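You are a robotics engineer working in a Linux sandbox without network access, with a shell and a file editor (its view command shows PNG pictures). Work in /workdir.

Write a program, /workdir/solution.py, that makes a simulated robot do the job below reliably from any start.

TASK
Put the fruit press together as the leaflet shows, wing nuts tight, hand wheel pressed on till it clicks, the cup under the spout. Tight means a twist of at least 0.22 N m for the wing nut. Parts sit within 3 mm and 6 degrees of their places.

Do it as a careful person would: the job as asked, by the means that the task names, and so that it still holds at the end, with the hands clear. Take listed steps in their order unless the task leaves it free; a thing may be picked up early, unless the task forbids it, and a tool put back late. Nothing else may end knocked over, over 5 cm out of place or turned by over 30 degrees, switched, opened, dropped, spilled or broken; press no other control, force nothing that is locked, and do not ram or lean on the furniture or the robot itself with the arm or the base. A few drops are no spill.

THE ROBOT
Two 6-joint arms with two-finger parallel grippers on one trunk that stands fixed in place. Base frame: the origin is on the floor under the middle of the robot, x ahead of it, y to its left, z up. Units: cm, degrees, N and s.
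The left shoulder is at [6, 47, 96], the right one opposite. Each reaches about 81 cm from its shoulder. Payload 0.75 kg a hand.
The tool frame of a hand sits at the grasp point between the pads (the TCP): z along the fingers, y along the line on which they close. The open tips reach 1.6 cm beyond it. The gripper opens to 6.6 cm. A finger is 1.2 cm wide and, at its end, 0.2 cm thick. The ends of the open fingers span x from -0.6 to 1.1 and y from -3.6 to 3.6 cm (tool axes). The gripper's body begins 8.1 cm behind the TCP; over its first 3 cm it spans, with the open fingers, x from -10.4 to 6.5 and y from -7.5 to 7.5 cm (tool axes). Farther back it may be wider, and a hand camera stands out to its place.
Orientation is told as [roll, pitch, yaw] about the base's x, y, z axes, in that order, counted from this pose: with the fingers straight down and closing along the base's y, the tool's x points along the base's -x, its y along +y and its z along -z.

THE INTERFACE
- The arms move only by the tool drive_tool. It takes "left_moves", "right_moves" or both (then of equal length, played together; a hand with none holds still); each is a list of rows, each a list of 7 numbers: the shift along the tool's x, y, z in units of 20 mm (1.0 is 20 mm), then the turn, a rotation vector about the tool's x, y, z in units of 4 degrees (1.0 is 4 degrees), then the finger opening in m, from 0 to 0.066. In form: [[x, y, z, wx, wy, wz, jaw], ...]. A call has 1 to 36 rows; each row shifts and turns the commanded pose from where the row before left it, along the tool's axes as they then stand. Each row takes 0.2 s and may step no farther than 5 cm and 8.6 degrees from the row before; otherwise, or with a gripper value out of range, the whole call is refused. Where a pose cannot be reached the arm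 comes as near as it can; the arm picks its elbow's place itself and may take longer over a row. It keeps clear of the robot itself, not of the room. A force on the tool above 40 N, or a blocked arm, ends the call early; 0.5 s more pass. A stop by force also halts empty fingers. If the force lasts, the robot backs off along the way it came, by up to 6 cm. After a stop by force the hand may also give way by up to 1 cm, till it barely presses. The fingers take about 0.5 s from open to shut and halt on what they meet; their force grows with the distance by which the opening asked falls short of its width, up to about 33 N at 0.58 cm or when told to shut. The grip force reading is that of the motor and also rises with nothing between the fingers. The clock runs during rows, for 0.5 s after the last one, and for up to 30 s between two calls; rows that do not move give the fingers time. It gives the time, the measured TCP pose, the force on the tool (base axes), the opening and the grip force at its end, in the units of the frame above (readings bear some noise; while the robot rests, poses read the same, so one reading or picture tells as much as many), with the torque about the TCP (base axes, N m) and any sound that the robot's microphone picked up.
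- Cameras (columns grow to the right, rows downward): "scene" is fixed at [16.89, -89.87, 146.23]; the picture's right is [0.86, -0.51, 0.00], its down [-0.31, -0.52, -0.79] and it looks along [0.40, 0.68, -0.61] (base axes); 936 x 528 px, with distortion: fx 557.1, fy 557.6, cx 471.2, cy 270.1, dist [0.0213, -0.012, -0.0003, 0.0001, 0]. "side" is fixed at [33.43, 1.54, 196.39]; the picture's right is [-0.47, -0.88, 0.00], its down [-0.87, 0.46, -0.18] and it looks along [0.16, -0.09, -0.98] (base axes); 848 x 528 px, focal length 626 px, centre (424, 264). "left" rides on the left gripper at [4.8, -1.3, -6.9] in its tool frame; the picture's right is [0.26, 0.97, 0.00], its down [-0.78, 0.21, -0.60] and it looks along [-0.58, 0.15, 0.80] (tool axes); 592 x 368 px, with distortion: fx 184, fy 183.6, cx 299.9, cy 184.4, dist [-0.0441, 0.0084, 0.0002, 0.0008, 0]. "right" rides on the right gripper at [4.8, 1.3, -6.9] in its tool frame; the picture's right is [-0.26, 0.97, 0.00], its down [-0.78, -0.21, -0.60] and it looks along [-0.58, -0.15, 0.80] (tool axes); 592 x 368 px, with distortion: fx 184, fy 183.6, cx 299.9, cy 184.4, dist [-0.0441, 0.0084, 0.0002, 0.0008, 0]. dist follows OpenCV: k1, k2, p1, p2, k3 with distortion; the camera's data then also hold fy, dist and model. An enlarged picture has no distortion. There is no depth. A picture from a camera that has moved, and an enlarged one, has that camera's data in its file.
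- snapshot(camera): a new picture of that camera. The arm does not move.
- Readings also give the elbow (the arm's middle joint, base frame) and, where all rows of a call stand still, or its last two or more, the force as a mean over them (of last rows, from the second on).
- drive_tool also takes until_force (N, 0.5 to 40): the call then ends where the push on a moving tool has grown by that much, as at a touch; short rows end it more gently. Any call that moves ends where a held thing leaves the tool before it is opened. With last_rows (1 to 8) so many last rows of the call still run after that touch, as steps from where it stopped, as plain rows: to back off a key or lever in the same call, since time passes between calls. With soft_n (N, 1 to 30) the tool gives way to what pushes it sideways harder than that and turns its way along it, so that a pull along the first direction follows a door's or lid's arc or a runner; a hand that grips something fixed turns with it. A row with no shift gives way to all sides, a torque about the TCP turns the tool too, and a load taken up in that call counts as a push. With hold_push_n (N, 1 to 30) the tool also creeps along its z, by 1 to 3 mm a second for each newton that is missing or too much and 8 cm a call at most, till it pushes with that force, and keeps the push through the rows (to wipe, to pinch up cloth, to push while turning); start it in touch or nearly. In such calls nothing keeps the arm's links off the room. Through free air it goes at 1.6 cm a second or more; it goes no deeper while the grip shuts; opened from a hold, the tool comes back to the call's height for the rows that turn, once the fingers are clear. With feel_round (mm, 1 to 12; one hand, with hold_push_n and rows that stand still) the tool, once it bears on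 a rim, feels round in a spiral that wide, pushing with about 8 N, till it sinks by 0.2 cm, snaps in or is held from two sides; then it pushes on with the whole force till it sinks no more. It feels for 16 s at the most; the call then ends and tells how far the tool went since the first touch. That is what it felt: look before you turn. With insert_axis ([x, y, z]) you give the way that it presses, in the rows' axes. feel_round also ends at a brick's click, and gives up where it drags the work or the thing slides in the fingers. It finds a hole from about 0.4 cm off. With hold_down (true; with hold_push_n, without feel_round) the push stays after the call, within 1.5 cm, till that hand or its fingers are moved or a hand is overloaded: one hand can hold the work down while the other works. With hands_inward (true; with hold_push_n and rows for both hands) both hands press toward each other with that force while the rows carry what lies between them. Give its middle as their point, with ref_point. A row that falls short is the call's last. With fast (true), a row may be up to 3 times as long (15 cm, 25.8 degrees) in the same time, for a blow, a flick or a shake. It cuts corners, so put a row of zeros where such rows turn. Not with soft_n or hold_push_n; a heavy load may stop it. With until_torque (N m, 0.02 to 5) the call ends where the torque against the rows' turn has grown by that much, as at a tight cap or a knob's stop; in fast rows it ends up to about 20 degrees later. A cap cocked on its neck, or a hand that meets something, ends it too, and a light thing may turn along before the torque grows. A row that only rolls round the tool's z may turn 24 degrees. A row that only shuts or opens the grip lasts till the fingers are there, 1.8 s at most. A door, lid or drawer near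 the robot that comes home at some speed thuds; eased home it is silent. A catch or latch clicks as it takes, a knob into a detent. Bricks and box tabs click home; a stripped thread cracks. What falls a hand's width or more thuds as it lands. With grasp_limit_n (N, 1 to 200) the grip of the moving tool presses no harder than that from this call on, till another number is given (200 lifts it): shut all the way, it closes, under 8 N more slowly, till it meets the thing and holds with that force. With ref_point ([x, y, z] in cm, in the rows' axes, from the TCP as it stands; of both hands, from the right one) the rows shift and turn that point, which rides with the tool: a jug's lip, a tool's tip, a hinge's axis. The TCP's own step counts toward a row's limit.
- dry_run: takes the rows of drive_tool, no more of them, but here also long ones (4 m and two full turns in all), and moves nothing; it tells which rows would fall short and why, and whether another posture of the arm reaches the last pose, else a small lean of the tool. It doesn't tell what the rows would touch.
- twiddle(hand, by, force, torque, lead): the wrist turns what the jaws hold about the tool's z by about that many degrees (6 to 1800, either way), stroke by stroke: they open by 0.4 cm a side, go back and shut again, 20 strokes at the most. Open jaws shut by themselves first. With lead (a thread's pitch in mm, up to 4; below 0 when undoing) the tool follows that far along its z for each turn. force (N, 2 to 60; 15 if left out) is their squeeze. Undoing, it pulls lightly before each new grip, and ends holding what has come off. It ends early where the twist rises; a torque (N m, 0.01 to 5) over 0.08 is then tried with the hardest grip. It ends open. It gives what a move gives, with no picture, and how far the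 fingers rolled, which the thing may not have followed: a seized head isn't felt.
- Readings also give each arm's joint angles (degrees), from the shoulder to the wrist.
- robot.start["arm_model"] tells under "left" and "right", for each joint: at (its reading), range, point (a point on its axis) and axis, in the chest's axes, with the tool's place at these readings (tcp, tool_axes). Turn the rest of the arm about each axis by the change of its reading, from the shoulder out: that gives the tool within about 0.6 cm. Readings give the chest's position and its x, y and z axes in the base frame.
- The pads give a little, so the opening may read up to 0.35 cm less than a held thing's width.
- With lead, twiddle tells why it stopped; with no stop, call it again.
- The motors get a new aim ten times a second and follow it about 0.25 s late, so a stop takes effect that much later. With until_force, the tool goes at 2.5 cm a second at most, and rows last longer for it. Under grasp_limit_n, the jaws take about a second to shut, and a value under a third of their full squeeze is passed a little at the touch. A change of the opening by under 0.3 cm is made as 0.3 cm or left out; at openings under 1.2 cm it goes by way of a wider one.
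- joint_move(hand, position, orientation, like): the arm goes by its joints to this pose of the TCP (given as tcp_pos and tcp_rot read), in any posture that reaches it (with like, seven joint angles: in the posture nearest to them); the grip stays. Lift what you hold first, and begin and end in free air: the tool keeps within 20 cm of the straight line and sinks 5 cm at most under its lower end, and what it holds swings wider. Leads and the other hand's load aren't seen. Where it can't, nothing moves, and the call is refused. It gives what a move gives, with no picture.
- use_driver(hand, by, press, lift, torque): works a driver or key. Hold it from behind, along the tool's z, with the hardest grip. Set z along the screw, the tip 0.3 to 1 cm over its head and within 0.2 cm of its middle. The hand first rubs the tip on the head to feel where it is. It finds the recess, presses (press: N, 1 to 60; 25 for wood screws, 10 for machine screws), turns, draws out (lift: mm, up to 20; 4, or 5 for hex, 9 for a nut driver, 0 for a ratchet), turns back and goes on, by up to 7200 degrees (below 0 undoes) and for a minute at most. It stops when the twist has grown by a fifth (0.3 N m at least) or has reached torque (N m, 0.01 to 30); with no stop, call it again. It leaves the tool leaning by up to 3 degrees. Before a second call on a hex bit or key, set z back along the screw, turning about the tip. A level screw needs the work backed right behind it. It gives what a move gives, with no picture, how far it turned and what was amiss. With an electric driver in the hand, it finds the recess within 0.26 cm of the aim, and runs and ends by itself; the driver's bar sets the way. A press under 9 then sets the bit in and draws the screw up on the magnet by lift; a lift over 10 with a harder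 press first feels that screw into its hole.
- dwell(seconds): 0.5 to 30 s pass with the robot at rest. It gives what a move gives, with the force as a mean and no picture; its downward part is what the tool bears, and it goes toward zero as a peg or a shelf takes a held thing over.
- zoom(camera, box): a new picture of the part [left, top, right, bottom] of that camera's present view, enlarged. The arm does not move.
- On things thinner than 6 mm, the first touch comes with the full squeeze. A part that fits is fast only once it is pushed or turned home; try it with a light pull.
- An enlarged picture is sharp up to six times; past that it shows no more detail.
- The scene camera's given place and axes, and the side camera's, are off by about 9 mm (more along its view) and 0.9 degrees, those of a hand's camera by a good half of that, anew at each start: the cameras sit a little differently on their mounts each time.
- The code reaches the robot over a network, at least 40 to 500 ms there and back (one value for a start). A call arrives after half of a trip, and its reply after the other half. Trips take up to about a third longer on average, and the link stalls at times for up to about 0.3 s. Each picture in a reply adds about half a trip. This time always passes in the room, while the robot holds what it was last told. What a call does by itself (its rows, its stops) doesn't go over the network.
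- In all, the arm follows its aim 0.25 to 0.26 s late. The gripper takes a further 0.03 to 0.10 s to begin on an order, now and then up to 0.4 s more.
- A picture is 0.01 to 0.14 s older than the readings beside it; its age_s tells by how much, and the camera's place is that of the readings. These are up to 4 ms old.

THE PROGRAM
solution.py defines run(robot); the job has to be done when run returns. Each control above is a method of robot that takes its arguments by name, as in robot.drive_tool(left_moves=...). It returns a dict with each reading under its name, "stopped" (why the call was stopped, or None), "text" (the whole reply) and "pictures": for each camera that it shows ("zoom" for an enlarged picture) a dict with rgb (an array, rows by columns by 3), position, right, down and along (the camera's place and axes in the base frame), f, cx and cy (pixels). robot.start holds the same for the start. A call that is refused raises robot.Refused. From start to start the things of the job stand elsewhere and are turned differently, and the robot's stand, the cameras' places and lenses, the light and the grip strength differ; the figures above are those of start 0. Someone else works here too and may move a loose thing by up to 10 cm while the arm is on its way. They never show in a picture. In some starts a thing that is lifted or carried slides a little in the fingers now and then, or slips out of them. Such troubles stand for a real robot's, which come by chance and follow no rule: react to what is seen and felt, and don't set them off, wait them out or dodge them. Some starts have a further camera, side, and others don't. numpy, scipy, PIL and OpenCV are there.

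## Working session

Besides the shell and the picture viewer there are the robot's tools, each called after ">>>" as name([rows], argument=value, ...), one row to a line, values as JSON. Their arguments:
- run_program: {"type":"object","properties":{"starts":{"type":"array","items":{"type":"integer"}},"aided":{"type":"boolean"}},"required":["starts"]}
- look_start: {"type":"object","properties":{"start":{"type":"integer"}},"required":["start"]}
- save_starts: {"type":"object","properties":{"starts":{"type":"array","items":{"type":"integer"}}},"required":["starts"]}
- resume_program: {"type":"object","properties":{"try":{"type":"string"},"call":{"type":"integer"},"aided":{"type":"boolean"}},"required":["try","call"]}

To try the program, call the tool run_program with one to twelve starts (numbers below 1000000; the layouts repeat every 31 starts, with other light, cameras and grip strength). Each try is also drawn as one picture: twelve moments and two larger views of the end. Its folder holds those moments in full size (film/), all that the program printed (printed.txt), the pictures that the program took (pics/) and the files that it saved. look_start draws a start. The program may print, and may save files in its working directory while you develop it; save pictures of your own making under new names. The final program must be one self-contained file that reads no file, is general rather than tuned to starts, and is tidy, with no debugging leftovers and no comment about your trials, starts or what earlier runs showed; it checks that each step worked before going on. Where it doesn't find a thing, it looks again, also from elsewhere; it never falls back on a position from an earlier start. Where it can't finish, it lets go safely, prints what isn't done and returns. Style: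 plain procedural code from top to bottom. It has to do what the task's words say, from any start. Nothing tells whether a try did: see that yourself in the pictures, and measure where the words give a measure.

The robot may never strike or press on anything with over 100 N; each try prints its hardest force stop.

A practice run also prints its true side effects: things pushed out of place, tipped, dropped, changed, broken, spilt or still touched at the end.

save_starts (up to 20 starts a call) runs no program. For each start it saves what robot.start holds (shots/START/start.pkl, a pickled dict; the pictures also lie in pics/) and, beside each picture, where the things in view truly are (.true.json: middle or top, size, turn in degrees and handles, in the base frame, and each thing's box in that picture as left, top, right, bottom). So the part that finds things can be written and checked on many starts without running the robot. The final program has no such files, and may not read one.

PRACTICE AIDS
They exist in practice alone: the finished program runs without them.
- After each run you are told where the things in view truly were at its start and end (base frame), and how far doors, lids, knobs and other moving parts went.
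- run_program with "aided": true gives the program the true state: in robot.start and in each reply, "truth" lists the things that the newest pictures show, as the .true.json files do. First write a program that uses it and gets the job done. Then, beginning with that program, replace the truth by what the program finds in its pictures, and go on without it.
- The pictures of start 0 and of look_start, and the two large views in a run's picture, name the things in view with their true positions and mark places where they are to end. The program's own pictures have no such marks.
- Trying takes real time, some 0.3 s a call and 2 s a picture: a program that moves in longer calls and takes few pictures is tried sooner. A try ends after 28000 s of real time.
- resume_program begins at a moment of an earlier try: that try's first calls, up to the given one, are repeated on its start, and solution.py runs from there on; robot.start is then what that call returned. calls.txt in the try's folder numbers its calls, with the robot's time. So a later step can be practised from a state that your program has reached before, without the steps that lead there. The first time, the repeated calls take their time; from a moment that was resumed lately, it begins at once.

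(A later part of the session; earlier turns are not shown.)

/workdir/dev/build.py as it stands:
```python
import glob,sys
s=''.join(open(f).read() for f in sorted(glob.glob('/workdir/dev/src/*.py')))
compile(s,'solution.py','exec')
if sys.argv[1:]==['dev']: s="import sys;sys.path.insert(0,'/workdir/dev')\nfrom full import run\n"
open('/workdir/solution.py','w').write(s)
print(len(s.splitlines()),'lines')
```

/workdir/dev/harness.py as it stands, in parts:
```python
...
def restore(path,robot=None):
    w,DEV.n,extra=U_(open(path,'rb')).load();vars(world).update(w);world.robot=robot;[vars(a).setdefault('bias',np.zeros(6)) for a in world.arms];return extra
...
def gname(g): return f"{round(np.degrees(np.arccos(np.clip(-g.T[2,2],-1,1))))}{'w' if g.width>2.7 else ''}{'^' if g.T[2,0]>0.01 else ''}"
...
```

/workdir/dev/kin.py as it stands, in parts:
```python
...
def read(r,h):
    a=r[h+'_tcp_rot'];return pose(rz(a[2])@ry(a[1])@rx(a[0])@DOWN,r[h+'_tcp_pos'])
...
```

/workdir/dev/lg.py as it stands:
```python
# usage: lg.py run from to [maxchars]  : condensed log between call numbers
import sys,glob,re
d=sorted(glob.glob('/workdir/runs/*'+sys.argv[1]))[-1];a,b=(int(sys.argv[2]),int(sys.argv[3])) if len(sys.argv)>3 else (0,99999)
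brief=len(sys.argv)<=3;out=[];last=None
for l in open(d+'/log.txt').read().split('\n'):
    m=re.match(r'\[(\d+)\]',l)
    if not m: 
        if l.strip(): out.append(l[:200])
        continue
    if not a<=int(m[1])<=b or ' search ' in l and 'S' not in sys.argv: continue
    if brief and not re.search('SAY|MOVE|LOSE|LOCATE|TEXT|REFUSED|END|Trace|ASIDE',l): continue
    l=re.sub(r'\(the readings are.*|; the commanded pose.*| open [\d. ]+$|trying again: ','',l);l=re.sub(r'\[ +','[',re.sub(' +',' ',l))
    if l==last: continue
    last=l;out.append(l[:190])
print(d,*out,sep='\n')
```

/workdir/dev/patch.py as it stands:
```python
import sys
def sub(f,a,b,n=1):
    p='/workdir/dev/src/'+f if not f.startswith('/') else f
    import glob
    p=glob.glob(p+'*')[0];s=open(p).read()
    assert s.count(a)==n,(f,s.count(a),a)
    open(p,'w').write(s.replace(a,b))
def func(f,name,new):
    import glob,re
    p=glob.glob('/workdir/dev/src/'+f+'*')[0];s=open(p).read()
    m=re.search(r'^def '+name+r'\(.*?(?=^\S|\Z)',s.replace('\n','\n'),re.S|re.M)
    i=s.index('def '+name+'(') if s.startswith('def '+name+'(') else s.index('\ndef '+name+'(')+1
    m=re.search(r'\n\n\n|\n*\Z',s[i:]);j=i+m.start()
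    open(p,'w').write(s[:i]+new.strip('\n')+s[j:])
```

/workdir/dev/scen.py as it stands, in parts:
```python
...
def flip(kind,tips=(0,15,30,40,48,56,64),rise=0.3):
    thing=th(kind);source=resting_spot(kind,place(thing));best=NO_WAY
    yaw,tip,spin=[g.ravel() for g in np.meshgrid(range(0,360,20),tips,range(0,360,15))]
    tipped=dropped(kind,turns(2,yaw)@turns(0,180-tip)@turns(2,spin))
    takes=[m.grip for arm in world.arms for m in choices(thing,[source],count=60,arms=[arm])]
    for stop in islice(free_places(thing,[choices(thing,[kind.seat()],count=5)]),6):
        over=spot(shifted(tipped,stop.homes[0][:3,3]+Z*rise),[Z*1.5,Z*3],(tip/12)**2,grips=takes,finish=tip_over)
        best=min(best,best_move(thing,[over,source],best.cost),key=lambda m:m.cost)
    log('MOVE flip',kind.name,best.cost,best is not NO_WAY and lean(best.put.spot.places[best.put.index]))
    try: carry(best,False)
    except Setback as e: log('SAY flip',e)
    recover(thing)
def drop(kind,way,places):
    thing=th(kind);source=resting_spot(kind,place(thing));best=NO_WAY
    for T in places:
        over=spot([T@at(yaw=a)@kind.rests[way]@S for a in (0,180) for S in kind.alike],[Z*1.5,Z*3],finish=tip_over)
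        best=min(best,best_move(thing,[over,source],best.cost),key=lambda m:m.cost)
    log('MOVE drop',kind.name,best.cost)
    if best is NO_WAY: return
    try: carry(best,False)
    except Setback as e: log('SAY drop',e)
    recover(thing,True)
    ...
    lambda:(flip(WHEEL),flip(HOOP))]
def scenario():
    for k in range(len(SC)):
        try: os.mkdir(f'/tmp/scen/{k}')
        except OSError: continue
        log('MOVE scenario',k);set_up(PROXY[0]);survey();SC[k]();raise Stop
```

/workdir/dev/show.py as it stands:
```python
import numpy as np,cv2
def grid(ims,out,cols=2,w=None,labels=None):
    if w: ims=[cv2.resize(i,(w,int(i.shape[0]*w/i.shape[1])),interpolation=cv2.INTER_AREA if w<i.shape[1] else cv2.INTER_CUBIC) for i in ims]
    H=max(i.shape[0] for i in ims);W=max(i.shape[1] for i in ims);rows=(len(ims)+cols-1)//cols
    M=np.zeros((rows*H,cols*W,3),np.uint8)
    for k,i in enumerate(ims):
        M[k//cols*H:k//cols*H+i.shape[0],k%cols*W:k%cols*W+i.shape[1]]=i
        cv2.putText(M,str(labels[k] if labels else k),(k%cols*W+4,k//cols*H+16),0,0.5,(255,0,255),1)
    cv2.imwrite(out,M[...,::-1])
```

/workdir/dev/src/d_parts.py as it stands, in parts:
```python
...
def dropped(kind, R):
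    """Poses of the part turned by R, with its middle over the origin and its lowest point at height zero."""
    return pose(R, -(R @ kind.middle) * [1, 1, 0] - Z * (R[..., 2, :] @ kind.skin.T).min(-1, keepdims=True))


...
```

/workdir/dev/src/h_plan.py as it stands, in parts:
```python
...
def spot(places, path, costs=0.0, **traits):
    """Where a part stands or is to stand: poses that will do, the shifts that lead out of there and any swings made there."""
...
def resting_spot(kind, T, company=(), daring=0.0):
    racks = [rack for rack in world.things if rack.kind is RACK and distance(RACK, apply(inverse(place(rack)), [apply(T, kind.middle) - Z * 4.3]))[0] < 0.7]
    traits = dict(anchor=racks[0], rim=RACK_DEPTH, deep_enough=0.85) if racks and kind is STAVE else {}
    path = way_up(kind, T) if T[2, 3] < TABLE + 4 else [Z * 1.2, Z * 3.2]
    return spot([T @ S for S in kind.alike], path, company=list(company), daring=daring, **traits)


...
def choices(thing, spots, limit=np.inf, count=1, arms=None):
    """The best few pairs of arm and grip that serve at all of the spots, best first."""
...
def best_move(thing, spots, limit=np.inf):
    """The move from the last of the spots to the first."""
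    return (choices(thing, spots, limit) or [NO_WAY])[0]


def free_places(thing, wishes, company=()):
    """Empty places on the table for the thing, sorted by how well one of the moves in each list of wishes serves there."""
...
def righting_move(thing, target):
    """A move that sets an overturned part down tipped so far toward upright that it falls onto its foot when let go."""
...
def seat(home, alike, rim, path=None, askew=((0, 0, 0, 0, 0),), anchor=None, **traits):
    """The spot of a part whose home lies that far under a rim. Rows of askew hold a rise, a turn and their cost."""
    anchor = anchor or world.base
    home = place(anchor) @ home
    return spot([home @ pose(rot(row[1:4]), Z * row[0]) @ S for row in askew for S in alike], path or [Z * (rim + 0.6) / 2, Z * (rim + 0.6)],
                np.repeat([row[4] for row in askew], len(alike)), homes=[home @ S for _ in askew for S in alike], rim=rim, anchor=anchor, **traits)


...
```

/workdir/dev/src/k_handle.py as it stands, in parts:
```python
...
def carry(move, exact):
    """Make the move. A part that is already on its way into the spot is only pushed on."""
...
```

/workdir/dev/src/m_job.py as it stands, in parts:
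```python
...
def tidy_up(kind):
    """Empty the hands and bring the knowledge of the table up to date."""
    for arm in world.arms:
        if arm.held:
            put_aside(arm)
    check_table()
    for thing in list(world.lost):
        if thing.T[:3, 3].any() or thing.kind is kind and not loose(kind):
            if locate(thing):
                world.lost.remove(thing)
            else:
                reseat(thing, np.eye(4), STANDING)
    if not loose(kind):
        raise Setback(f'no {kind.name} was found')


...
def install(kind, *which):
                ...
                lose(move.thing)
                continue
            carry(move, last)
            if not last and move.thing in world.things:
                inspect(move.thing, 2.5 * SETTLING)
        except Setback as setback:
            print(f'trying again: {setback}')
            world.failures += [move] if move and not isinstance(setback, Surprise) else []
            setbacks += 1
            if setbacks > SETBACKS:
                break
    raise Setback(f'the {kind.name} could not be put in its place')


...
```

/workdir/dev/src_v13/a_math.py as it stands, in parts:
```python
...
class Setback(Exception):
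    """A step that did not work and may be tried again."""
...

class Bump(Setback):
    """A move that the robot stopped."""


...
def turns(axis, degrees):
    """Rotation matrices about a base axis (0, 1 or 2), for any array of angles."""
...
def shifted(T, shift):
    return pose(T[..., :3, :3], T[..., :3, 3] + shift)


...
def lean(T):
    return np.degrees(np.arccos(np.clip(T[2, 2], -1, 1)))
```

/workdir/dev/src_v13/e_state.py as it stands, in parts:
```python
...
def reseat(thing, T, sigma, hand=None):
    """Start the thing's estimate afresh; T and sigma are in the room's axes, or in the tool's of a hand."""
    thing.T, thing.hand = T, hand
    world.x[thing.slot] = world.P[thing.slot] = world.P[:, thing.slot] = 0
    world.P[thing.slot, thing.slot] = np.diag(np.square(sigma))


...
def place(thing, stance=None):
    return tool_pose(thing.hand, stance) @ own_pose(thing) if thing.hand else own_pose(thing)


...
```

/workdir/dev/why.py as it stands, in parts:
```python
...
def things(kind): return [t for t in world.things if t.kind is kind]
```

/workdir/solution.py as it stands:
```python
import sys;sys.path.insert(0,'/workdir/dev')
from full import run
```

```bash
cd /workdir/dev; cat > p38.py <<'E'
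from patch import *
sub('a_','''class Bump(Setback):''','''class Missing(Setback):
    """A part that was looked for everywhere in vain."""


class Bump(Setback):''')
sub('m_',"raise Setback(f'no {kind.name} was found')","raise Missing(f'no {kind.name} was found')")
sub('m_',"            setbacks += 1\n","            setbacks += 3 if isinstance(setback, Missing) else 1\n")
E
python p38.py; cat why.py | head -20; ls ../runs/065_*/ck_*; cat > t_fl.py <<'E'
from why import *
DEV.log=open('/dev/null','w')
import glob
for ck in sorted(glob.glob('/workdir/runs/065_*/ck_*'))[:4]:
  restore(ck)
  for kind,tips,rise in ((WHEEL,(56,64,70,76),0.5),(WHEEL,(56,64,70,76),2.5),(CUP,(0,30,48,64,80,90),1),(YOKE,(64,70,78,86),2.5)):
    thing=things(kind)[0];source=resting_spot(kind,place(thing));best=NO_WAY
    yaw,tip,spin=[g.ravel() for g in np.meshgrid(range(0,360,20),tips,range(0,360,15))]
    tipped=dropped(kind,turns(2,yaw)@turns(0,180-tip)@turns(2,spin))
    takes=[m.grip for arm in world.arms for m in choices(thing,[spot(source.places,source.path,grips=[g for g in kind.grips if g.T[2,2]>-0.7])],count=30,arms=[arm])]
    for stop in islice(free_places(thing,[choices(thing,[kind.seat()],count=5)]),6) if takes else []:
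        over=spot(shifted(tipped,stop.homes[0][:3,3]+Z*rise),[Z*1.5,Z*3],(tip/24)**2,grips=takes,finish=tip_over)
        best=min(best,best_move(thing,[over,source],best.cost),key=lambda m:m.cost)
    print(ck[-20:],kind.name,rise,len(takes),best.cost,best is not NO_WAY and (round(lean(best.put.spot.places[best.put.index])),gname(best.grip),(best.put.spot.places[best.put.index]@best.grip.T)[:3,2]),flush=True)
E
timeout 550 python t_fl.py
```

```text
from harness import *
NAMES=['fing','palm','mount','lens','fore']
def why(thing,where,arm,label=''):
    out=[]
    for g in thing.kind.grips:
        tools,Q,c=reaches(where,arm,g)
        if not np.isfinite(c.min()): continue
        s=stance_at(thing,where,arm,g)
        if s: out.append(f'{gname(g)}={s.cost:.1f}');continue
        k=c.argmin();oth=[t for t in world.things if t is not thing];sh=arm_shapes(arm,Q[k],g.opening)[:5]
        O=list(zip([t.kind.name for t in oth]+['table','wall','trunk','self'],shapes_of(oth)+room()+[(thing.kind,where.places[k])]))
        d,n=min((clearance([a],scenery([o]),2)-(0.5 if i else 0),NAMES[i]+'/'+on) for i,a in enumerate(sh) for on,o in O)
        out.append(f'{gname(g)}:{n}{d:.1f}')
    print(label,arm.name,' '.join(out))
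def things(kind): return [t for t in world.things if t.kind is kind]
../runs/065_start1012/ck_43.pkl
../runs/065_start1014/ck_49.pkl
../runs/065_start1017/ck_52.pkl
../runs/065_start1019/ck_49.pkl
../runs/065_start1020/ck_49.pkl
../runs/065_start1021/ck_79.pkl
../runs/065_start1022/ck_47.pkl
../runs/065_start1024/ck_50.pkl
../runs/065_start1025/ck_43.pkl
_start1012/ck_43.pkl wheel 0.5 16 12.584986616554888 (110, '58', array([-0.  ,  0.79, -0.62]))
_start1012/ck_43.pkl wheel 2.5 16 11.01605738517597 (116, '58', array([-0.  ,  0.85, -0.53]))
_start1012/ck_43.pkl cup 1 23 12.910544613336175 (100, '58w', array([-0.26,  0.65, -0.71]))
_start1012/ck_43.pkl yoke 2.5 24 8.984539855847887 (116, '50^', array([ 0.59, -0.7 , -0.41]))
_start1014/ck_49.pkl wheel 0.5 18 11.757285848444903 (110, '58', array([-0.27, -0.74, -0.62]))
_start1014/ck_49.pkl wheel 2.5 18 10.15521026291609 (116, '58', array([-0.29, -0.8 , -0.53]))
_start1014/ck_49.pkl cup 1 24 12.81133631495578 (100, '58w', array([ 0.22,  0.66, -0.71]))
_start1014/ck_49.pkl yoke 2.5 30 8.811238425886815 (116, '50^', array([ 0.9 , -0.16, -0.41]))
_start1017/ck_52.pkl wheel 0.5 21 9.788030894451154 (116, '50^', array([ 0.54,  0.74, -0.4 ]))
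_start1017/ck_52.pkl wheel 2.5 21 8.322599341173763 (124, '50^', array([ 0.45,  0.85, -0.27]))
_start1017/ck_52.pkl cup 1 12 11.326127138710655 (116, '58w', array([ 0.73,  0.42, -0.53]))
_start1017/ck_52.pkl yoke 2.5 27 inf False
_start1019/ck_49.pkl wheel 0.5 23 9.498227917292741 (116, '50^', array([ 0.64,  0.66, -0.4 ]))
_start1019/ck_49.pkl wheel 2.5 23 8.291108725511876 (124, '50^', array([ 0.57,  0.79, -0.24]))
_start1019/ck_49.pkl cup 1 29 13.05218670552404 (100, '58w', array([-0.  ,  0.67, -0.74]))
_start1019/ck_49.pkl yoke 2.5 9 10.855032543829715 (116, '50', array([ 0.12, -0.92, -0.38]))
```

```bash
cd /workdir/dev; python - <<'E'
s=open('scen.py').read()
s=s.replace("takes=[m.grip for arm in world.arms for m in choices(thing,[source],count=60,arms=[arm])]","takes=[m.grip for arm in world.arms for m in choices(thing,[spot(source.places,source.path,grips=[g for g in kind.grips if g.T[2,2]>-0.7])],count=30,arms=[arm])]")
s=s.replace("(tip/12)**2","(tip/24)**2")
s=s.replace("    try: carry(best,False)\n    except Setback as e: log('SAY flip',e)","    if best is NO_WAY: return\n    try: carry(best,False)\n    except Setback as e: log('SAY flip',e)")
i=s.index('SC=[');j=s.index('def scenario')
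s=s[:i]+"""W=lambda:flip(WHEEL,(56,64,70),0.6)
SC=[W,W,W,lambda:flip(CUP,(0,30,48,64,80),1),lambda:flip(YOKE,(64,70,78,86),2.5)]
"""+s[j:]
open('scen.py','w').write(s)
E
rm -rf /tmp/scen; mkdir /tmp/scen; python build.py dev
```

```text
2 lines
```

>>> run_program(starts=[1012,1014,1019,1021,1022], aided=true)

```text
start 1012: the program ran to its end; ended at 148 s after 78 calls; force stops 0; side effects: none; picture: runs/066_start1012/film.png
truly, at the start (base frame, cm): oak stave middle [47.7, 34.1, 79.3], turned -92.0 degrees; oak stave middle [47.5, 28.9, 79.3], turned -92.0 degrees; oak stave middle [47.3, 23.7, 79.3], turned -92.0 degrees; oak stave middle [47.2, 18.5, 79.3], turned -92.0 degrees; oak stave middle [47.0, 13.3, 79.3], turned -92.0 degrees; oak stave middle [45.5, -28.4, 79.3], turned -93.0 degrees; oak stave middle [45.2, -33.6, 79.3], turned -93.0 degrees; oak stave middle [44.9, -38.8, 79.3], turned -93.0 degrees; oak stave middle [44.7, -44.0, 79.3], turned -93.0 degrees; oak stave middle [44.4, -49.1, 79.3], turned -93.0 degrees; post sleeve middle [44.6, -1.5, 77.0], turned -97.0 degrees; post sleeve middle [54.5, -23.0, 77.0], turned 30.0 degrees; strainer disc middle [33.4, 29.4, 75.5], turned 124.0 degrees; basket hoop middle [71.2, -37.7, 74.7], turned 133.0 degrees; press yoke middle [59.7, 9.4, 79.3], turned 94.0 degrees; enamel juice cup middle [32.2, -0.7, 75.9], turned -2.0 degrees
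truly, at the end (base frame, cm): oak stave middle [47.7, 34.1, 79.3], turned -92.0 degrees; oak stave middle [47.5, 28.9, 79.3], turned -92.0 degrees; oak stave middle [47.3, 23.7, 79.3], turned -92.0 degrees; oak stave middle [47.2, 18.5, 79.3], turned -92.0 degrees; oak stave middle [47.0, 13.3, 79.3], turned -92.0 degrees; oak stave middle [45.5, -28.4, 79.3], turned -93.0 degrees; oak stave middle [45.2, -33.6, 79.3], turned -93.0 degrees; oak stave middle [44.9, -38.8, 79.3], turned -93.0 degrees; oak stave middle [44.7, -44.0, 79.3], turned -93.0 degrees; oak stave middle [44.4, -49.1, 79.3], turned -93.0 degrees; post sleeve middle [44.6, -1.5, 77.0], turned -97.0 degrees; post sleeve middle [54.5, -23.0, 77.0], turned 30.0 degrees; strainer disc middle [33.4, 29.4, 75.5], turned 124.0 degrees; basket hoop middle [71.2, -37.7, 74.7], turned 133.0 degrees; press yoke middle [59.7, 9.4, 79.3], turned 94.0 degrees; enamel juice cup middle [32.2, -0.7, 75.9], turned -2.0 degrees

start 1014: the program ran to its end; ended at 156 s after 82 calls; force stops 0; side effects: none; picture: runs/066_start1014/film.png
truly, at the start (base frame, cm): oak stave middle [45.2, 40.3, 79.3], turned -87.0 degrees; oak stave middle [45.5, 35.1, 79.3], turned -87.0 degrees; oak stave middle [45.8, 29.9, 79.3], turned -87.0 degrees; oak stave middle [46.0, 24.8, 79.3], turned -87.0 degrees; oak stave middle [46.3, 19.6, 79.3], turned -87.0 degrees; oak stave middle [46.0, -19.6, 79.3], turned -90.0 degrees; oak stave middle [46.0, -24.8, 79.3], turned -90.0 degrees; oak stave middle [46.0, -30.0, 79.3], turned -90.0 degrees; oak stave middle [46.0, -35.2, 79.3], turned -90.0 degrees; oak stave middle [46.0, -40.4, 79.3], turned -90.0 degrees; post sleeve middle [53.5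, 21.0, 77.0], turned 60.0 degrees; post sleeve middle [62.7, -10.6, 77.0], turned 109.0 degrees; strainer disc middle [30.2, 50.6, 75.5], turned 35.0 degrees; basket hoop middle [59.5, -25.9, 74.7], turned 9.0 degrees; press yoke middle [58.0, 41.9, 79.3], turned 101.0 degrees; enamel juice cup middle [35.5, 12.4, 75.9], turned -19.0 degrees
truly, at the end (base frame, cm): oak stave middle [45.2, 40.3, 79.3], turned -87.0 degrees; oak stave middle [45.5, 35.1, 79.3], turned -87.0 degrees; oak stave middle [45.8, 29.9, 79.3], turned -87.0 degrees; oak stave middle [46.0, 24.8, 79.3], turned -87.0 degrees; oak stave middle [46.3, 19.6, 79.3], turned -87.0 degrees; oak stave middle [46.0, -19.6, 79.3], turned -90.0 degrees; oak stave middle [46.0, -24.8, 79.3], turned -90.0 degrees; oak stave middle [46.0, -30.0, 79.3], turned -90.0 degrees; oak stave middle [46.0, -35.2, 79.3], turned -90.0 degrees; oak stave middle [46.0, -40.4, 79.3], turned -90.0 degrees; post sleeve middle [53.5, 21.0, 77.0], turned 60.0 degrees; post sleeve middle [62.7, -10.6, 77.0], turned 109.0 degrees; strainer disc middle [30.2, 50.6, 75.5], turned 35.0 degrees; basket hoop middle [59.5, -25.9, 74.7], turned 9.0 degrees; press yoke middle [58.0, 41.9, 79.3], turned 101.0 degrees; enamel juice cup middle [35.5, 12.4, 75.9], turned -19.0 degrees

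start 1019: the program ran to its end; ended at 156 s after 87 calls; force stops 0; side effects: none; picture: runs/066_start1019/film.png
truly, at the start (base frame, cm): oak stave middle [48.9, 32.7, 79.3], turned -78.0 degrees; oak stave middle [50.0, 27.6, 79.3], turned -78.0 degrees; oak stave middle [51.1, 22.5, 79.3], turned -78.0 degrees; oak stave middle [52.2, 17.4, 79.3], turned -78.0 degrees; oak stave middle [53.4, 12.4, 79.3], turned -78.0 degrees; oak stave middle [51.0, -29.6, 79.3], turned -90.0 degrees; oak stave middle [51.0, -34.8, 79.3], turned -90.0 degrees; oak stave middle [51.0, -40.0, 79.3], turned -90.0 degrees; oak stave middle [51.0, -45.2, 79.3], turned -90.0 degrees; oak stave middle [51.0, -50.4, 79.3], turned -90.0 degrees; post sleeve middle [40.1, 1.2, 77.0], turned -147.0 degrees; post sleeve middle [54.9, -58.2, 77.0], turned 118.0 degrees; strainer disc middle [37.6, 35.9, 75.5], turned -117.0 degrees; basket hoop middle [74.3, -39.1, 74.7], turned 103.0 degrees; press yoke middle [64.3, 7.3, 79.3], turned -86.0 degrees; enamel juice cup middle [32.2, -13.1, 75.9], turned 125.0 degrees
truly, at the end (base frame, cm): oak stave middle [48.9, 32.7, 79.3], turned -78.0 degrees; oak stave middle [50.0, 27.6, 79.3], turned -78.0 degrees; oak stave middle [51.1, 22.5, 79.3], turned -78.0 degrees; oak stave middle [52.2, 17.4, 79.3], turned -78.0 degrees; oak stave middle [53.4, 12.4, 79.3], turned -78.0 degrees; oak stave middle [51.0, -29.6, 79.3], turned -90.0 degrees; oak stave middle [51.0, -34.8, 79.3], turned -90.0 degrees; oak stave middle [51.0, -40.0, 79.3], turned -90.0 degrees; oak stave middle [51.0, -45.2, 79.3], turned -90.0 degrees; oak stave middle [51.0, -50.4, 79.3], turned -90.0 degrees; post sleeve middle [40.1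, 1.2, 77.0], turned -147.0 degrees; post sleeve middle [54.9, -58.2, 77.0], turned 118.0 degrees; strainer disc middle [37.6, 35.9, 75.5], turned -117.0 degrees; basket hoop middle [74.3, -39.1, 74.7], turned 103.0 degrees; press yoke middle [34.5, -22.0, 79.3], turned 76.0 degrees; enamel juice cup middle [32.2, -13.1, 75.9], turned 125.0 degrees

start 1021: the program ran to its end; ended at 140 s after 75 calls; force stops 0; side effects: none; picture: runs/066_start1021/film.png
truly, at the start (base frame, cm): oak stave middle [48.1, 29.9, 79.3], turned -92.0 degrees; oak stave middle [47.9, 24.7, 79.3], turned -92.0 degrees; oak stave middle [47.8, 19.5, 79.3], turned -92.0 degrees; oak stave middle [47.6, 14.3, 79.3], turned -92.0 degrees; oak stave middle [47.5, 9.1, 79.3], turned -92.0 degrees; oak stave middle [47.8, -32.0, 79.3], turned -86.0 degrees; oak stave middle [48.1, -37.2, 79.3], turned -86.0 degrees; oak stave middle [48.5, -42.4, 79.3], turned -86.0 degrees; oak stave middle [48.8, -47.6, 79.3], turned -86.0 degrees; oak stave middle [49.2, -52.8, 79.3], turned -86.0 degrees; post sleeve middle [56.4, 42.5, 77.0], turned -118.0 degrees; post sleeve middle [35.3, -44.0, 77.0], turned 74.0 degrees; strainer disc middle [34.9, 29.7, 75.5], turned -59.0 degrees; basket hoop middle [62.6, -37.1, 74.7], turned -88.0 degrees; press yoke middle [63.1, 10.3, 79.3], turned 86.0 degrees; enamel juice cup middle [40.0, -1.2, 75.9], turned -152.0 degrees
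truly, at the end (base frame, cm): oak stave middle [48.1, 29.9, 79.3], turned -92.0 degrees; oak stave middle [47.9, 24.7, 79.3], turned -92.0 degrees; oak stave middle [47.8, 19.5, 79.3], turned -92.0 degrees; oak stave middle [47.6, 14.3, 79.3], turned -92.0 degrees; oak stave middle [47.5, 9.1, 79.3], turned -92.0 degrees; oak stave middle [47.8, -32.0, 79.3], turned -86.0 degrees; oak stave middle [48.1, -37.2, 79.3], turned -86.0 degrees; oak stave middle [48.5, -42.4, 79.3], turned -86.0 degrees; oak stave middle [48.8, -47.6, 79.3], turned -86.0 degrees; oak stave middle [49.2, -52.8, 79.3], turned -86.0 degrees; post sleeve middle [56.4, 42.5, 77.0], turned -118.0 degrees; post sleeve middle [35.3, -44.0, 77.0], turned 74.0 degrees; strainer disc middle [34.9, 29.7, 75.5], turned -59.0 degrees; basket hoop middle [62.6, -37.1, 74.7], turned -88.0 degrees; press yoke middle [63.1, 10.3, 79.3], turned 86.0 degrees; enamel juice cup middle [38.6, 11.1, 75.9], turned 148.0 degrees

start 1022: the program ran to its end; ended at 102 s after 47 calls; force stops 0; side effects: none; picture: runs/066_start1022/film.png
truly, at the start (base frame, cm): oak stave middle [43.8, 38.8, 79.3], turned -87.0 degrees; oak stave middle [44.1, 33.6, 79.3], turned -87.0 degrees; oak stave middle [44.3, 28.5, 79.3], turned -87.0 degrees; oak stave middle [44.5, 23.3, 79.3], turned -87.0 degrees; oak stave middle [44.8, 18.1, 79.3], turned -87.0 degrees; oak stave middle [43.1, -22.7, 79.3], turned -91.0 degrees; oak stave middle [43.0, -27.9, 79.3], turned -91.0 degrees; oak stave middle [42.9, -33.1, 79.3], turned -91.0 degrees; oak stave middle [42.9, -38.3, 79.3], turned -91.0 degrees; oak stave middle [42.8, -43.5, 79.3], turned -91.0 degrees; post sleeve middle [38.3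, -8.8, 77.0], turned 138.0 degrees; post sleeve middle [46.1, -15.1, 77.0], turned -146.0 degrees; strainer disc middle [32.8, 53.9, 75.5], turned 16.0 degrees; basket hoop middle [57.6, -33.0, 74.7], turned -74.0 degrees; press yoke middle [59.0, 37.4, 79.3], turned 73.0 degrees; enamel juice cup middle [31.0, 13.6, 75.9], turned 89.0 degrees
truly, at the end (base frame, cm): oak stave middle [43.8, 38.8, 79.3], turned -87.0 degrees; oak stave middle [44.1, 33.6, 79.3], turned -87.0 degrees; oak stave middle [44.3, 28.5, 79.3], turned -87.0 degrees; oak stave middle [44.5, 23.3, 79.3], turned -87.0 degrees; oak stave middle [44.8, 18.1, 79.3], turned -87.0 degrees; oak stave middle [43.1, -22.7, 79.3], turned -91.0 degrees; oak stave middle [43.0, -27.9, 79.3], turned -91.0 degrees; oak stave middle [42.9, -33.1, 79.3], turned -91.0 degrees; oak stave middle [42.9, -38.3, 79.3], turned -91.0 degrees; oak stave middle [42.8, -43.5, 79.3], turned -91.0 degrees; post sleeve middle [38.3, -8.8, 77.0], turned 138.0 degrees; post sleeve middle [46.1, -15.1, 77.0], turned -146.0 degrees; strainer disc middle [32.8, 53.9, 75.5], turned 16.0 degrees; basket hoop middle [57.6, -33.0, 74.7], turned -74.0 degrees; press yoke middle [59.0, 37.4, 79.3], turned 73.0 degrees; enamel juice cup middle [31.0, 13.6, 75.9], turned 89.0 degrees
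```

```bash
cd /workdir/dev; for s in 1012 1014 1019 1021 1022; do python lg.py 066_start$s; done; python - <<'E'
import cv2,glob
from show import grid
ims=[];lab=[]
for s in (1012,1014,1019,1021):
    for f in sorted(glob.glob(f'/workdir/runs/066_start{s}/pics/*zoom.png'))[-4:]:
        ims.append(cv2.imread(f)[...,::-1]);lab.append(f'{s} {f[-12:]}')
grid(ims,'/workdir/pics/m.jpg',4,450,lab)
E
```

```text
/workdir/runs/066_start1012
[0] MOVE scenario 0
[43] MOVE flip wheel 12.3 110.0
[69] LOSE wheel [56.98 -42.86 79.13]
[78] LOCATE wheel True [54.53 -45.46 76.43]
[78] MOVE state wheel [54.53 -45.46 75.22] lean 180 
[78] MOVE righting inf False
[78] END real 269 cpu 76
/workdir/runs/066_start1014
[0] MOVE scenario 1
[49] MOVE flip wheel 11.53 110.0
[73] LOSE wheel [32.8 -27.15 79.12]
[82] LOCATE wheel True [30.74 -21.47 76.44]
[82] MOVE state wheel [30.74 -21.47 75.22] lean 180 
[82] MOVE righting inf False
[82] END real 294 cpu 83
/workdir/runs/066_start1019
[0] MOVE scenario 4
[48] MOVE flip yoke 10.82 116.0
[76] LOSE yoke [39.91 -28.51 88.19]
[87] LOCATE yoke True [35.3 -21.81 74. ]
[87] MOVE state yoke [35.3 -21.81 79.3 ] lean 0 truth[34.5 -22. 79.3] est[35.3 -21.81 79.3 ] err[-0.04 0.07 0.06] tilt 0/0
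[87] MOVE done
[87] END real 294 cpu 89
/workdir/runs/066_start1021
[0] MOVE scenario 3
[45] MOVE flip cup 13.19 100.0
[66] LOSE cup [35.86 7.79 78.37]
[75] LOCATE cup True [39.42 11.03 74. ]
[75] MOVE state cup [39.41 11.04 75.94] lean 0 truth[38.6 11.1 75.9] est[39.41 11.04 75.94] err[-0.02 0.11 0.07] tilt 0/0
[75] MOVE done
[75] END real 268 cpu 77
/workdir/runs/066_start1022
[0] MOVE scenario 2
[47] MOVE flip wheel inf False
[47] END real 214 cpu 69
```

View /workdir/pics/m.jpg

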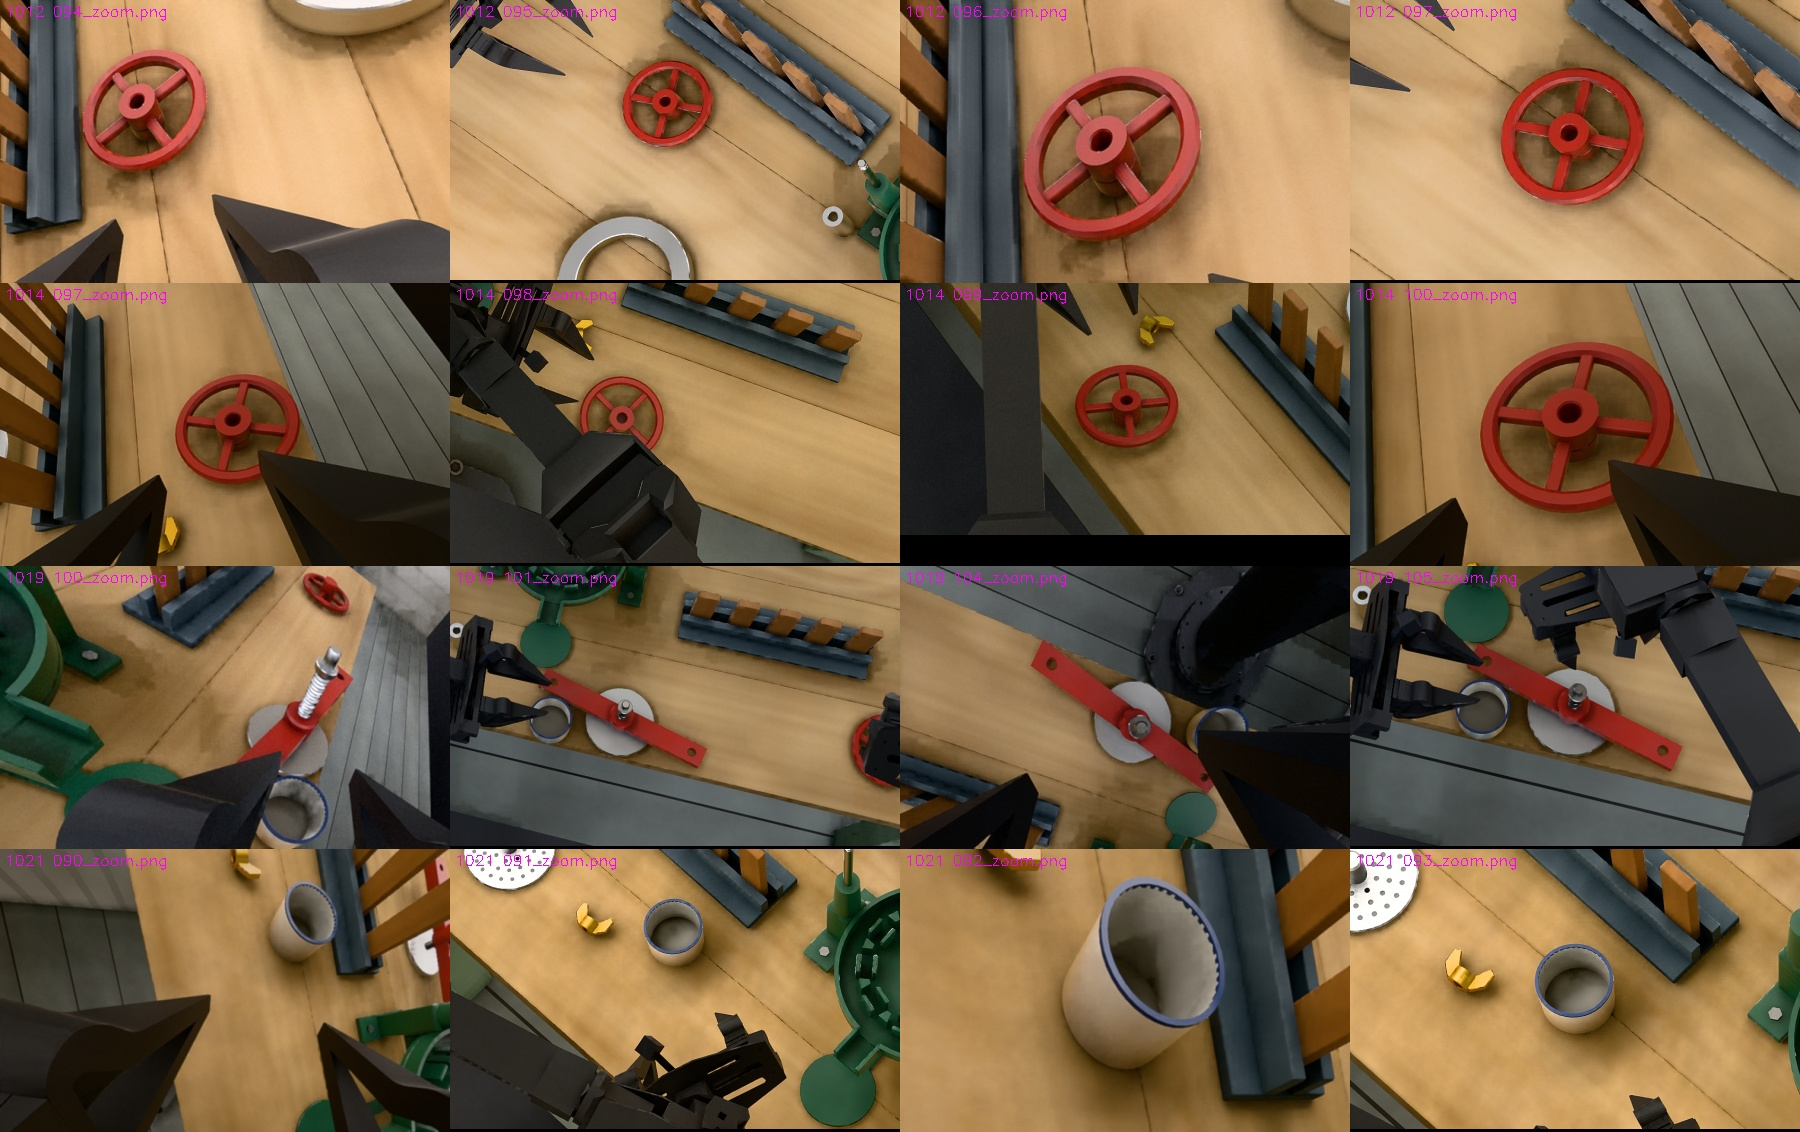

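```bash
cd /workdir/dev; cat > t_r2.py <<'E'
from why import *
import time,glob
DEV.log=open('/dev/null','w')
for run,p in (('1012',(54.5,-45.5)),('1014',(30.7,-21.5))):
  restore(glob.glob(f'/workdir/runs/066_start{run}/ck_*')[0])
  kind=WHEEL;t=things(kind)[0]
  for yaw in (0,30,60):
    reseat(t,at(*p,TABLE,yaw)@kind.rests[1],STANDING);t0=time.time()
    source=resting_spot(kind,place(t),daring=0.25)
    takes=[(arm.name,gname(m.grip),round(m.cost,1)) for arm in world.arms for m in choices(t,[spot(source.places,source.path,grips=kind.righting,daring=0.25)],count=12,arms=[arm])]
    print(run,yaw,takes)
    m=righting_move(t,kind.seat());print('   ',m.cost,m is not NO_WAY and (gname(m.grip),lean(m.put.spot.places[m.put.index])),time.time()-t0)
E
timeout 550 python t_r2.py
```

```text
1012 0 [('right', '147', np.float64(0.8)), ('right', '147', np.float64(1.0)), ('right', '147', np.float64(1.0)), ('right', '138', np.float64(1.3)), ('right', '138', np.float64(1.3)), ('right', '147', np.float64(1.4)), ('right', '147', np.float64(1.4)), ('right', '138', np.float64(1.6)), ('right', '138', np.float64(1.6)), ('right', '147^', np.float64(2.0)), ('right', '147^', np.float64(2.2)), ('right', '147^', np.float64(2.2))]
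    inf False 4.0851898193359375
1012 30 [('right', '147', np.float64(1.0)), ('right', '147', np.float64(1.0)), ('right', '147', np.float64(1.2)), ('right', '138', np.float64(1.2)), ('right', '147', np.float64(1.3)), ('right', '138', np.float64(1.3)), ('right', '147', np.float64(1.4)), ('right', '138', np.float64(1.5)), ('right', '138', np.float64(1.6)), ('right', '147^', np.float64(2.2)), ('right', '130^', np.float64(2.3)), ('right', '147^', np.float64(2.4))]
    inf False 4.0494544506073
1012 60 [('right', '147', np.float64(1.0)), ('right', '147', np.float64(1.0)), ('right', '147', np.float64(1.2)), ('right', '138', np.float64(1.3)), ('right', '147', np.float64(1.3)), ('right', '138', np.float64(1.3)), ('right', '147', np.float64(1.4)), ('right', '138', np.float64(1.5)), ('right', '138', np.float64(1.6)), ('right', '147^', np.float64(1.8)), ('right', '147^', np.float64(2.2)), ('right', '130^', np.float64(2.4))]
    inf False 3.9750442504882812
1014 0 [('right', '147', np.float64(0.7)), ('right', '147', np.float64(0.8)), ('right', '147', np.float64(0.9)), ('right', '147', np.float64(1.2)), ('right', '147', np.float64(1.3)), ('right', '138', np.float64(1.3)), ('right', '138', np.float64(1.4)), ('right', '138', np.float64(1.6)), ('right', '138^', np.float64(1.6)), ('right', '130^', np.float64(1.8)), ('right', '122^', np.float64(2.1)), ('right', '138^', np.float64(2.6)), ('left', '130^', np.float64(3.5))]
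    inf False 4.033336877822876
1014 30 [('right', '147', np.float64(0.8)), ('right', '147', np.float64(0.8)), ('right', '147', np.float64(0.9)), ('right', '138', np.float64(1.1)), ('right', '138', np.float64(1.2)), ('right', '147', np.float64(1.2)), ('right', '138^', np.float64(1.2)), ('right', '147', np.float64(1.3)), ('right', '130^', np.float64(1.4)), ('right', '138', np.float64(1.4)), ('right', '122^', np.float64(1.9)), ('right', '138^', np.float64(1.9)), ('left', '130^', np.float64(3.5)), ('left', '122^', np.float64(4.4))]
    inf False 4.277714490890503
1014 60 [('right', '147', np.float64(0.8)), ('right', '147', np.float64(0.9)), ('right', '147', np.float64(0.9)), ('right', '138', np.float64(1.1)), ('right', '138', np.float64(1.2)), ('right', '147', np.float64(1.2)), ('right', '147', np.float64(1.2)), ('right', '138', np.float64(1.3)), ('right', '138', np.float64(1.6)), ('right', '138^', np.float64(1.6)), ('right', '130^', np.float64(1.8)), ('right', '122^', np.float64(2.1)), ('left', '130^', np.float64(3.0)), ('left', '122^', np.float64(4.4))]
    inf False 4.211452960968018
```

```bash
cd /workdir/dev; cat > p39.py <<'E'
from patch import *
func('h_','righting_move','''
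def righting_move(thing, target):
    """A move that sets an overturned part down tipped so far toward upright that it falls onto its foot when let go."""
    kind, source, best = thing.kind, resting_spot(thing.kind, place(thing), daring=0.25), NO_WAY
    yaw, tip, spin = [g.ravel() for g in np.meshgrid(range(0, 360, 20), (0, 15, 30, 40, 48, 56, 64, 70), range(0, 360, 15))]
    tipped, source.grips = dropped(kind, turns(2, yaw) @ turns(0, tip) @ turns(2, spin)), kind.righting
    takes = {move.grip: None for arm in world.arms for move in choices(thing, [source], count=50, arms=[arm])}
    for stop in islice(free_places(thing, [choices(thing, [target], count=5)]), 12) if takes else []:
        over = spot(shifted(tipped, stop.homes[0][:3, 3] + Z * 0.5), [Z * 1.5, Z * 3], (tip / 18) ** 2, grips=list(takes), finish=tip_over)
        best = min(best, best_move(thing, [over, source], best.cost), key=lambda move: move.cost)
    return best
''')
E
python p39.py; sed -i 's/    print(run,yaw,takes)/    print(run,yaw,len(takes))/; s/lean(m.put.spot.places\[m.put.index\]))/lean(m.put.spot.places[m.put.index]),m.put.spot.places[m.put.index][:3,3])/' t_r2.py; timeout 550 python t_r2.py
```

```text
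1012 0 12
    18.430305406670865 ('138', np.float64(64.0), array([ 56.61, -45.03,  78.26])) 11.17333984375
1012 30 12
    18.446061678785547 ('138', np.float64(64.0), array([ 56.61, -45.03,  78.26])) 12.590591669082642
1012 60 12
    18.43952970218255 ('138', np.float64(64.0), array([ 56.61, -45.03,  78.26])) 9.795791387557983
1014 0 13
    17.858056823103706 ('138', np.float64(64.0), array([ 63.86, -44.55,  78.26])) 19.25904393196106
1014 30 14
    17.124275524456 ('138', np.float64(70.0), array([ 63.68, -44.2 ,  78.49])) 14.374811172485352
1014 60 14
    17.079190854884686 ('138', np.float64(70.0), array([ 63.68, -44.2 ,  78.49])) 16.138676404953003
```

```bash
cd /workdir/dev; sed -i 's/^SC=\[W,W,W,.*/SC=[W,W,W]/' scen.py; rm -rf /tmp/scen; mkdir /tmp/scen; python build.py dev
```

```text
2 lines
```

>>> run_program(starts=[1012,1014,1019], aided=true)

```text
start 1012: the program ran to its end; ended at 209 s after 111 calls; force stops 0; side effects: fp wheel is still touched; picture: runs/067_start1012/film.png
truly, at the start (base frame, cm): oak stave middle [47.7, 34.1, 79.3], turned -92.0 degrees; oak stave middle [47.5, 28.9, 79.3], turned -92.0 degrees; oak stave middle [47.3, 23.7, 79.3], turned -92.0 degrees; oak stave middle [47.2, 18.5, 79.3], turned -92.0 degrees; oak stave middle [47.0, 13.3, 79.3], turned -92.0 degrees; oak stave middle [45.5, -28.4, 79.3], turned -93.0 degrees; oak stave middle [45.2, -33.6, 79.3], turned -93.0 degrees; oak stave middle [44.9, -38.8, 79.3], turned -93.0 degrees; oak stave middle [44.7, -44.0, 79.3], turned -93.0 degrees; oak stave middle [44.4, -49.1, 79.3], turned -93.0 degrees; post sleeve middle [44.6, -1.5, 77.0], turned -97.0 degrees; post sleeve middle [54.5, -23.0, 77.0], turned 30.0 degrees; strainer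 disc middle [33.4, 29.4, 75.5], turned 124.0 degrees; basket hoop middle [71.2, -37.7, 74.7], turned 133.0 degrees; press yoke middle [59.7, 9.4, 79.3], turned 94.0 degrees; enamel juice cup middle [32.2, -0.7, 75.9], turned -2.0 degrees
truly, at the end (base frame, cm): oak stave middle [47.7, 34.1, 79.3], turned -92.0 degrees; oak stave middle [47.5, 28.9, 79.3], turned -92.0 degrees; oak stave middle [47.3, 23.7, 79.3], turned -92.0 degrees; oak stave middle [47.2, 18.5, 79.3], turned -92.0 degrees; oak stave middle [47.0, 13.3, 79.3], turned -92.0 degrees; oak stave middle [45.5, -28.4, 79.3], turned -93.0 degrees; oak stave middle [45.2, -33.6, 79.3], turned -93.0 degrees; oak stave middle [44.9, -38.8, 79.3], turned -93.0 degrees; oak stave middle [44.7, -44.0, 79.3], turned -93.0 degrees; oak stave middle [44.4, -49.1, 79.3], turned -93.0 degrees; post sleeve middle [44.6, -1.5, 77.0], turned -97.0 degrees; post sleeve middle [54.5, -23.0, 77.0], turned 30.0 degrees; strainer disc middle [33.4, 29.4, 75.5], turned 124.0 degrees; basket hoop middle [71.2, -37.7, 74.7], turned 133.0 degrees; press yoke middle [59.7, 9.4, 79.3], turned 94.0 degrees; enamel juice cup middle [32.2, -0.7, 75.9], turned -2.0 degrees

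start 1014: the program ran to its end; ended at 170 s after 84 calls; force stops 0; side effects: none; picture: runs/067_start1014/film.png
truly, at the start (base frame, cm): oak stave middle [45.2, 40.3, 79.3], turned -87.0 degrees; oak stave middle [45.5, 35.1, 79.3], turned -87.0 degrees; oak stave middle [45.8, 29.9, 79.3], turned -87.0 degrees; oak stave middle [46.0, 24.8, 79.3], turned -87.0 degrees; oak stave middle [46.3, 19.6, 79.3], turned -87.0 degrees; oak stave middle [46.0, -19.6, 79.3], turned -90.0 degrees; oak stave middle [46.0, -24.8, 79.3], turned -90.0 degrees; oak stave middle [46.0, -30.0, 79.3], turned -90.0 degrees; oak stave middle [46.0, -35.2, 79.3], turned -90.0 degrees; oak stave middle [46.0, -40.4, 79.3], turned -90.0 degrees; post sleeve middle [53.5, 21.0, 77.0], turned 60.0 degrees; post sleeve middle [62.7, -10.6, 77.0], turned 109.0 degrees; strainer disc middle [30.2, 50.6, 75.5], turned 35.0 degrees; basket hoop middle [59.5, -25.9, 74.7], turned 9.0 degrees; press yoke middle [58.0, 41.9, 79.3], turned 101.0 degrees; enamel juice cup middle [35.5, 12.4, 75.9], turned -19.0 degrees
truly, at the end (base frame, cm): oak stave middle [45.2, 40.3, 79.3], turned -87.0 degrees; oak stave middle [45.5, 35.1, 79.3], turned -87.0 degrees; oak stave middle [45.8, 29.9, 79.3], turned -87.0 degrees; oak stave middle [46.0, 24.8, 79.3], turned -87.0 degrees; oak stave middle [46.3, 19.6, 79.3], turned -87.0 degrees; oak stave middle [46.0, -19.6, 79.3], turned -90.0 degrees; oak stave middle [46.0, -24.8, 79.3], turned -90.0 degrees; oak stave middle [46.0, -30.0, 79.3], turned -90.0 degrees; oak stave middle [46.0, -35.2, 79.3], turned -90.0 degrees; oak stave middle [46.0, -40.4, 79.3], turned -90.0 degrees; post sleeve middle [53.5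, 21.0, 77.0], turned 60.0 degrees; post sleeve middle [62.7, -10.6, 77.0], turned 109.0 degrees; strainer disc middle [30.2, 50.6, 75.5], turned 35.0 degrees; basket hoop middle [59.5, -25.9, 74.7], turned 9.0 degrees; press yoke middle [58.0, 41.9, 79.3], turned 101.0 degrees; enamel juice cup middle [35.5, 12.4, 75.9], turned -19.0 degrees

start 1019: the program ran to its end; ended at 152 s after 83 calls; force stops 0; side effects: none; picture: runs/067_start1019/film.png
truly, at the start (base frame, cm): oak stave middle [48.9, 32.7, 79.3], turned -78.0 degrees; oak stave middle [50.0, 27.6, 79.3], turned -78.0 degrees; oak stave middle [51.1, 22.5, 79.3], turned -78.0 degrees; oak stave middle [52.2, 17.4, 79.3], turned -78.0 degrees; oak stave middle [53.4, 12.4, 79.3], turned -78.0 degrees; oak stave middle [51.0, -29.6, 79.3], turned -90.0 degrees; oak stave middle [51.0, -34.8, 79.3], turned -90.0 degrees; oak stave middle [51.0, -40.0, 79.3], turned -90.0 degrees; oak stave middle [51.0, -45.2, 79.3], turned -90.0 degrees; oak stave middle [51.0, -50.4, 79.3], turned -90.0 degrees; post sleeve middle [40.1, 1.2, 77.0], turned -147.0 degrees; post sleeve middle [54.9, -58.2, 77.0], turned 118.0 degrees; strainer disc middle [37.6, 35.9, 75.5], turned -117.0 degrees; basket hoop middle [74.3, -39.1, 74.7], turned 103.0 degrees; press yoke middle [64.3, 7.3, 79.3], turned -86.0 degrees; enamel juice cup middle [32.2, -13.1, 75.9], turned 125.0 degrees
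truly, at the end (base frame, cm): oak stave middle [48.9, 32.7, 79.3], turned -78.0 degrees; oak stave middle [50.0, 27.6, 79.3], turned -78.0 degrees; oak stave middle [51.1, 22.5, 79.3], turned -78.0 degrees; oak stave middle [52.2, 17.4, 79.3], turned -78.0 degrees; oak stave middle [53.4, 12.4, 79.3], turned -78.0 degrees; oak stave middle [51.0, -29.6, 79.3], turned -90.0 degrees; oak stave middle [51.0, -34.8, 79.3], turned -90.0 degrees; oak stave middle [51.0, -40.0, 79.3], turned -90.0 degrees; oak stave middle [51.0, -45.2, 79.3], turned -90.0 degrees; oak stave middle [51.0, -50.4, 79.3], turned -90.0 degrees; post sleeve middle [40.1, 1.2, 77.0], turned -147.0 degrees; post sleeve middle [54.9, -58.2, 77.0], turned 118.0 degrees; strainer disc middle [37.6, 35.9, 75.5], turned -117.0 degrees; basket hoop middle [74.3, -39.1, 74.7], turned 103.0 degrees; press yoke middle [64.3, 7.3, 79.3], turned -86.0 degrees; enamel juice cup middle [32.2, -13.1, 75.9], turned 125.0 degrees
```

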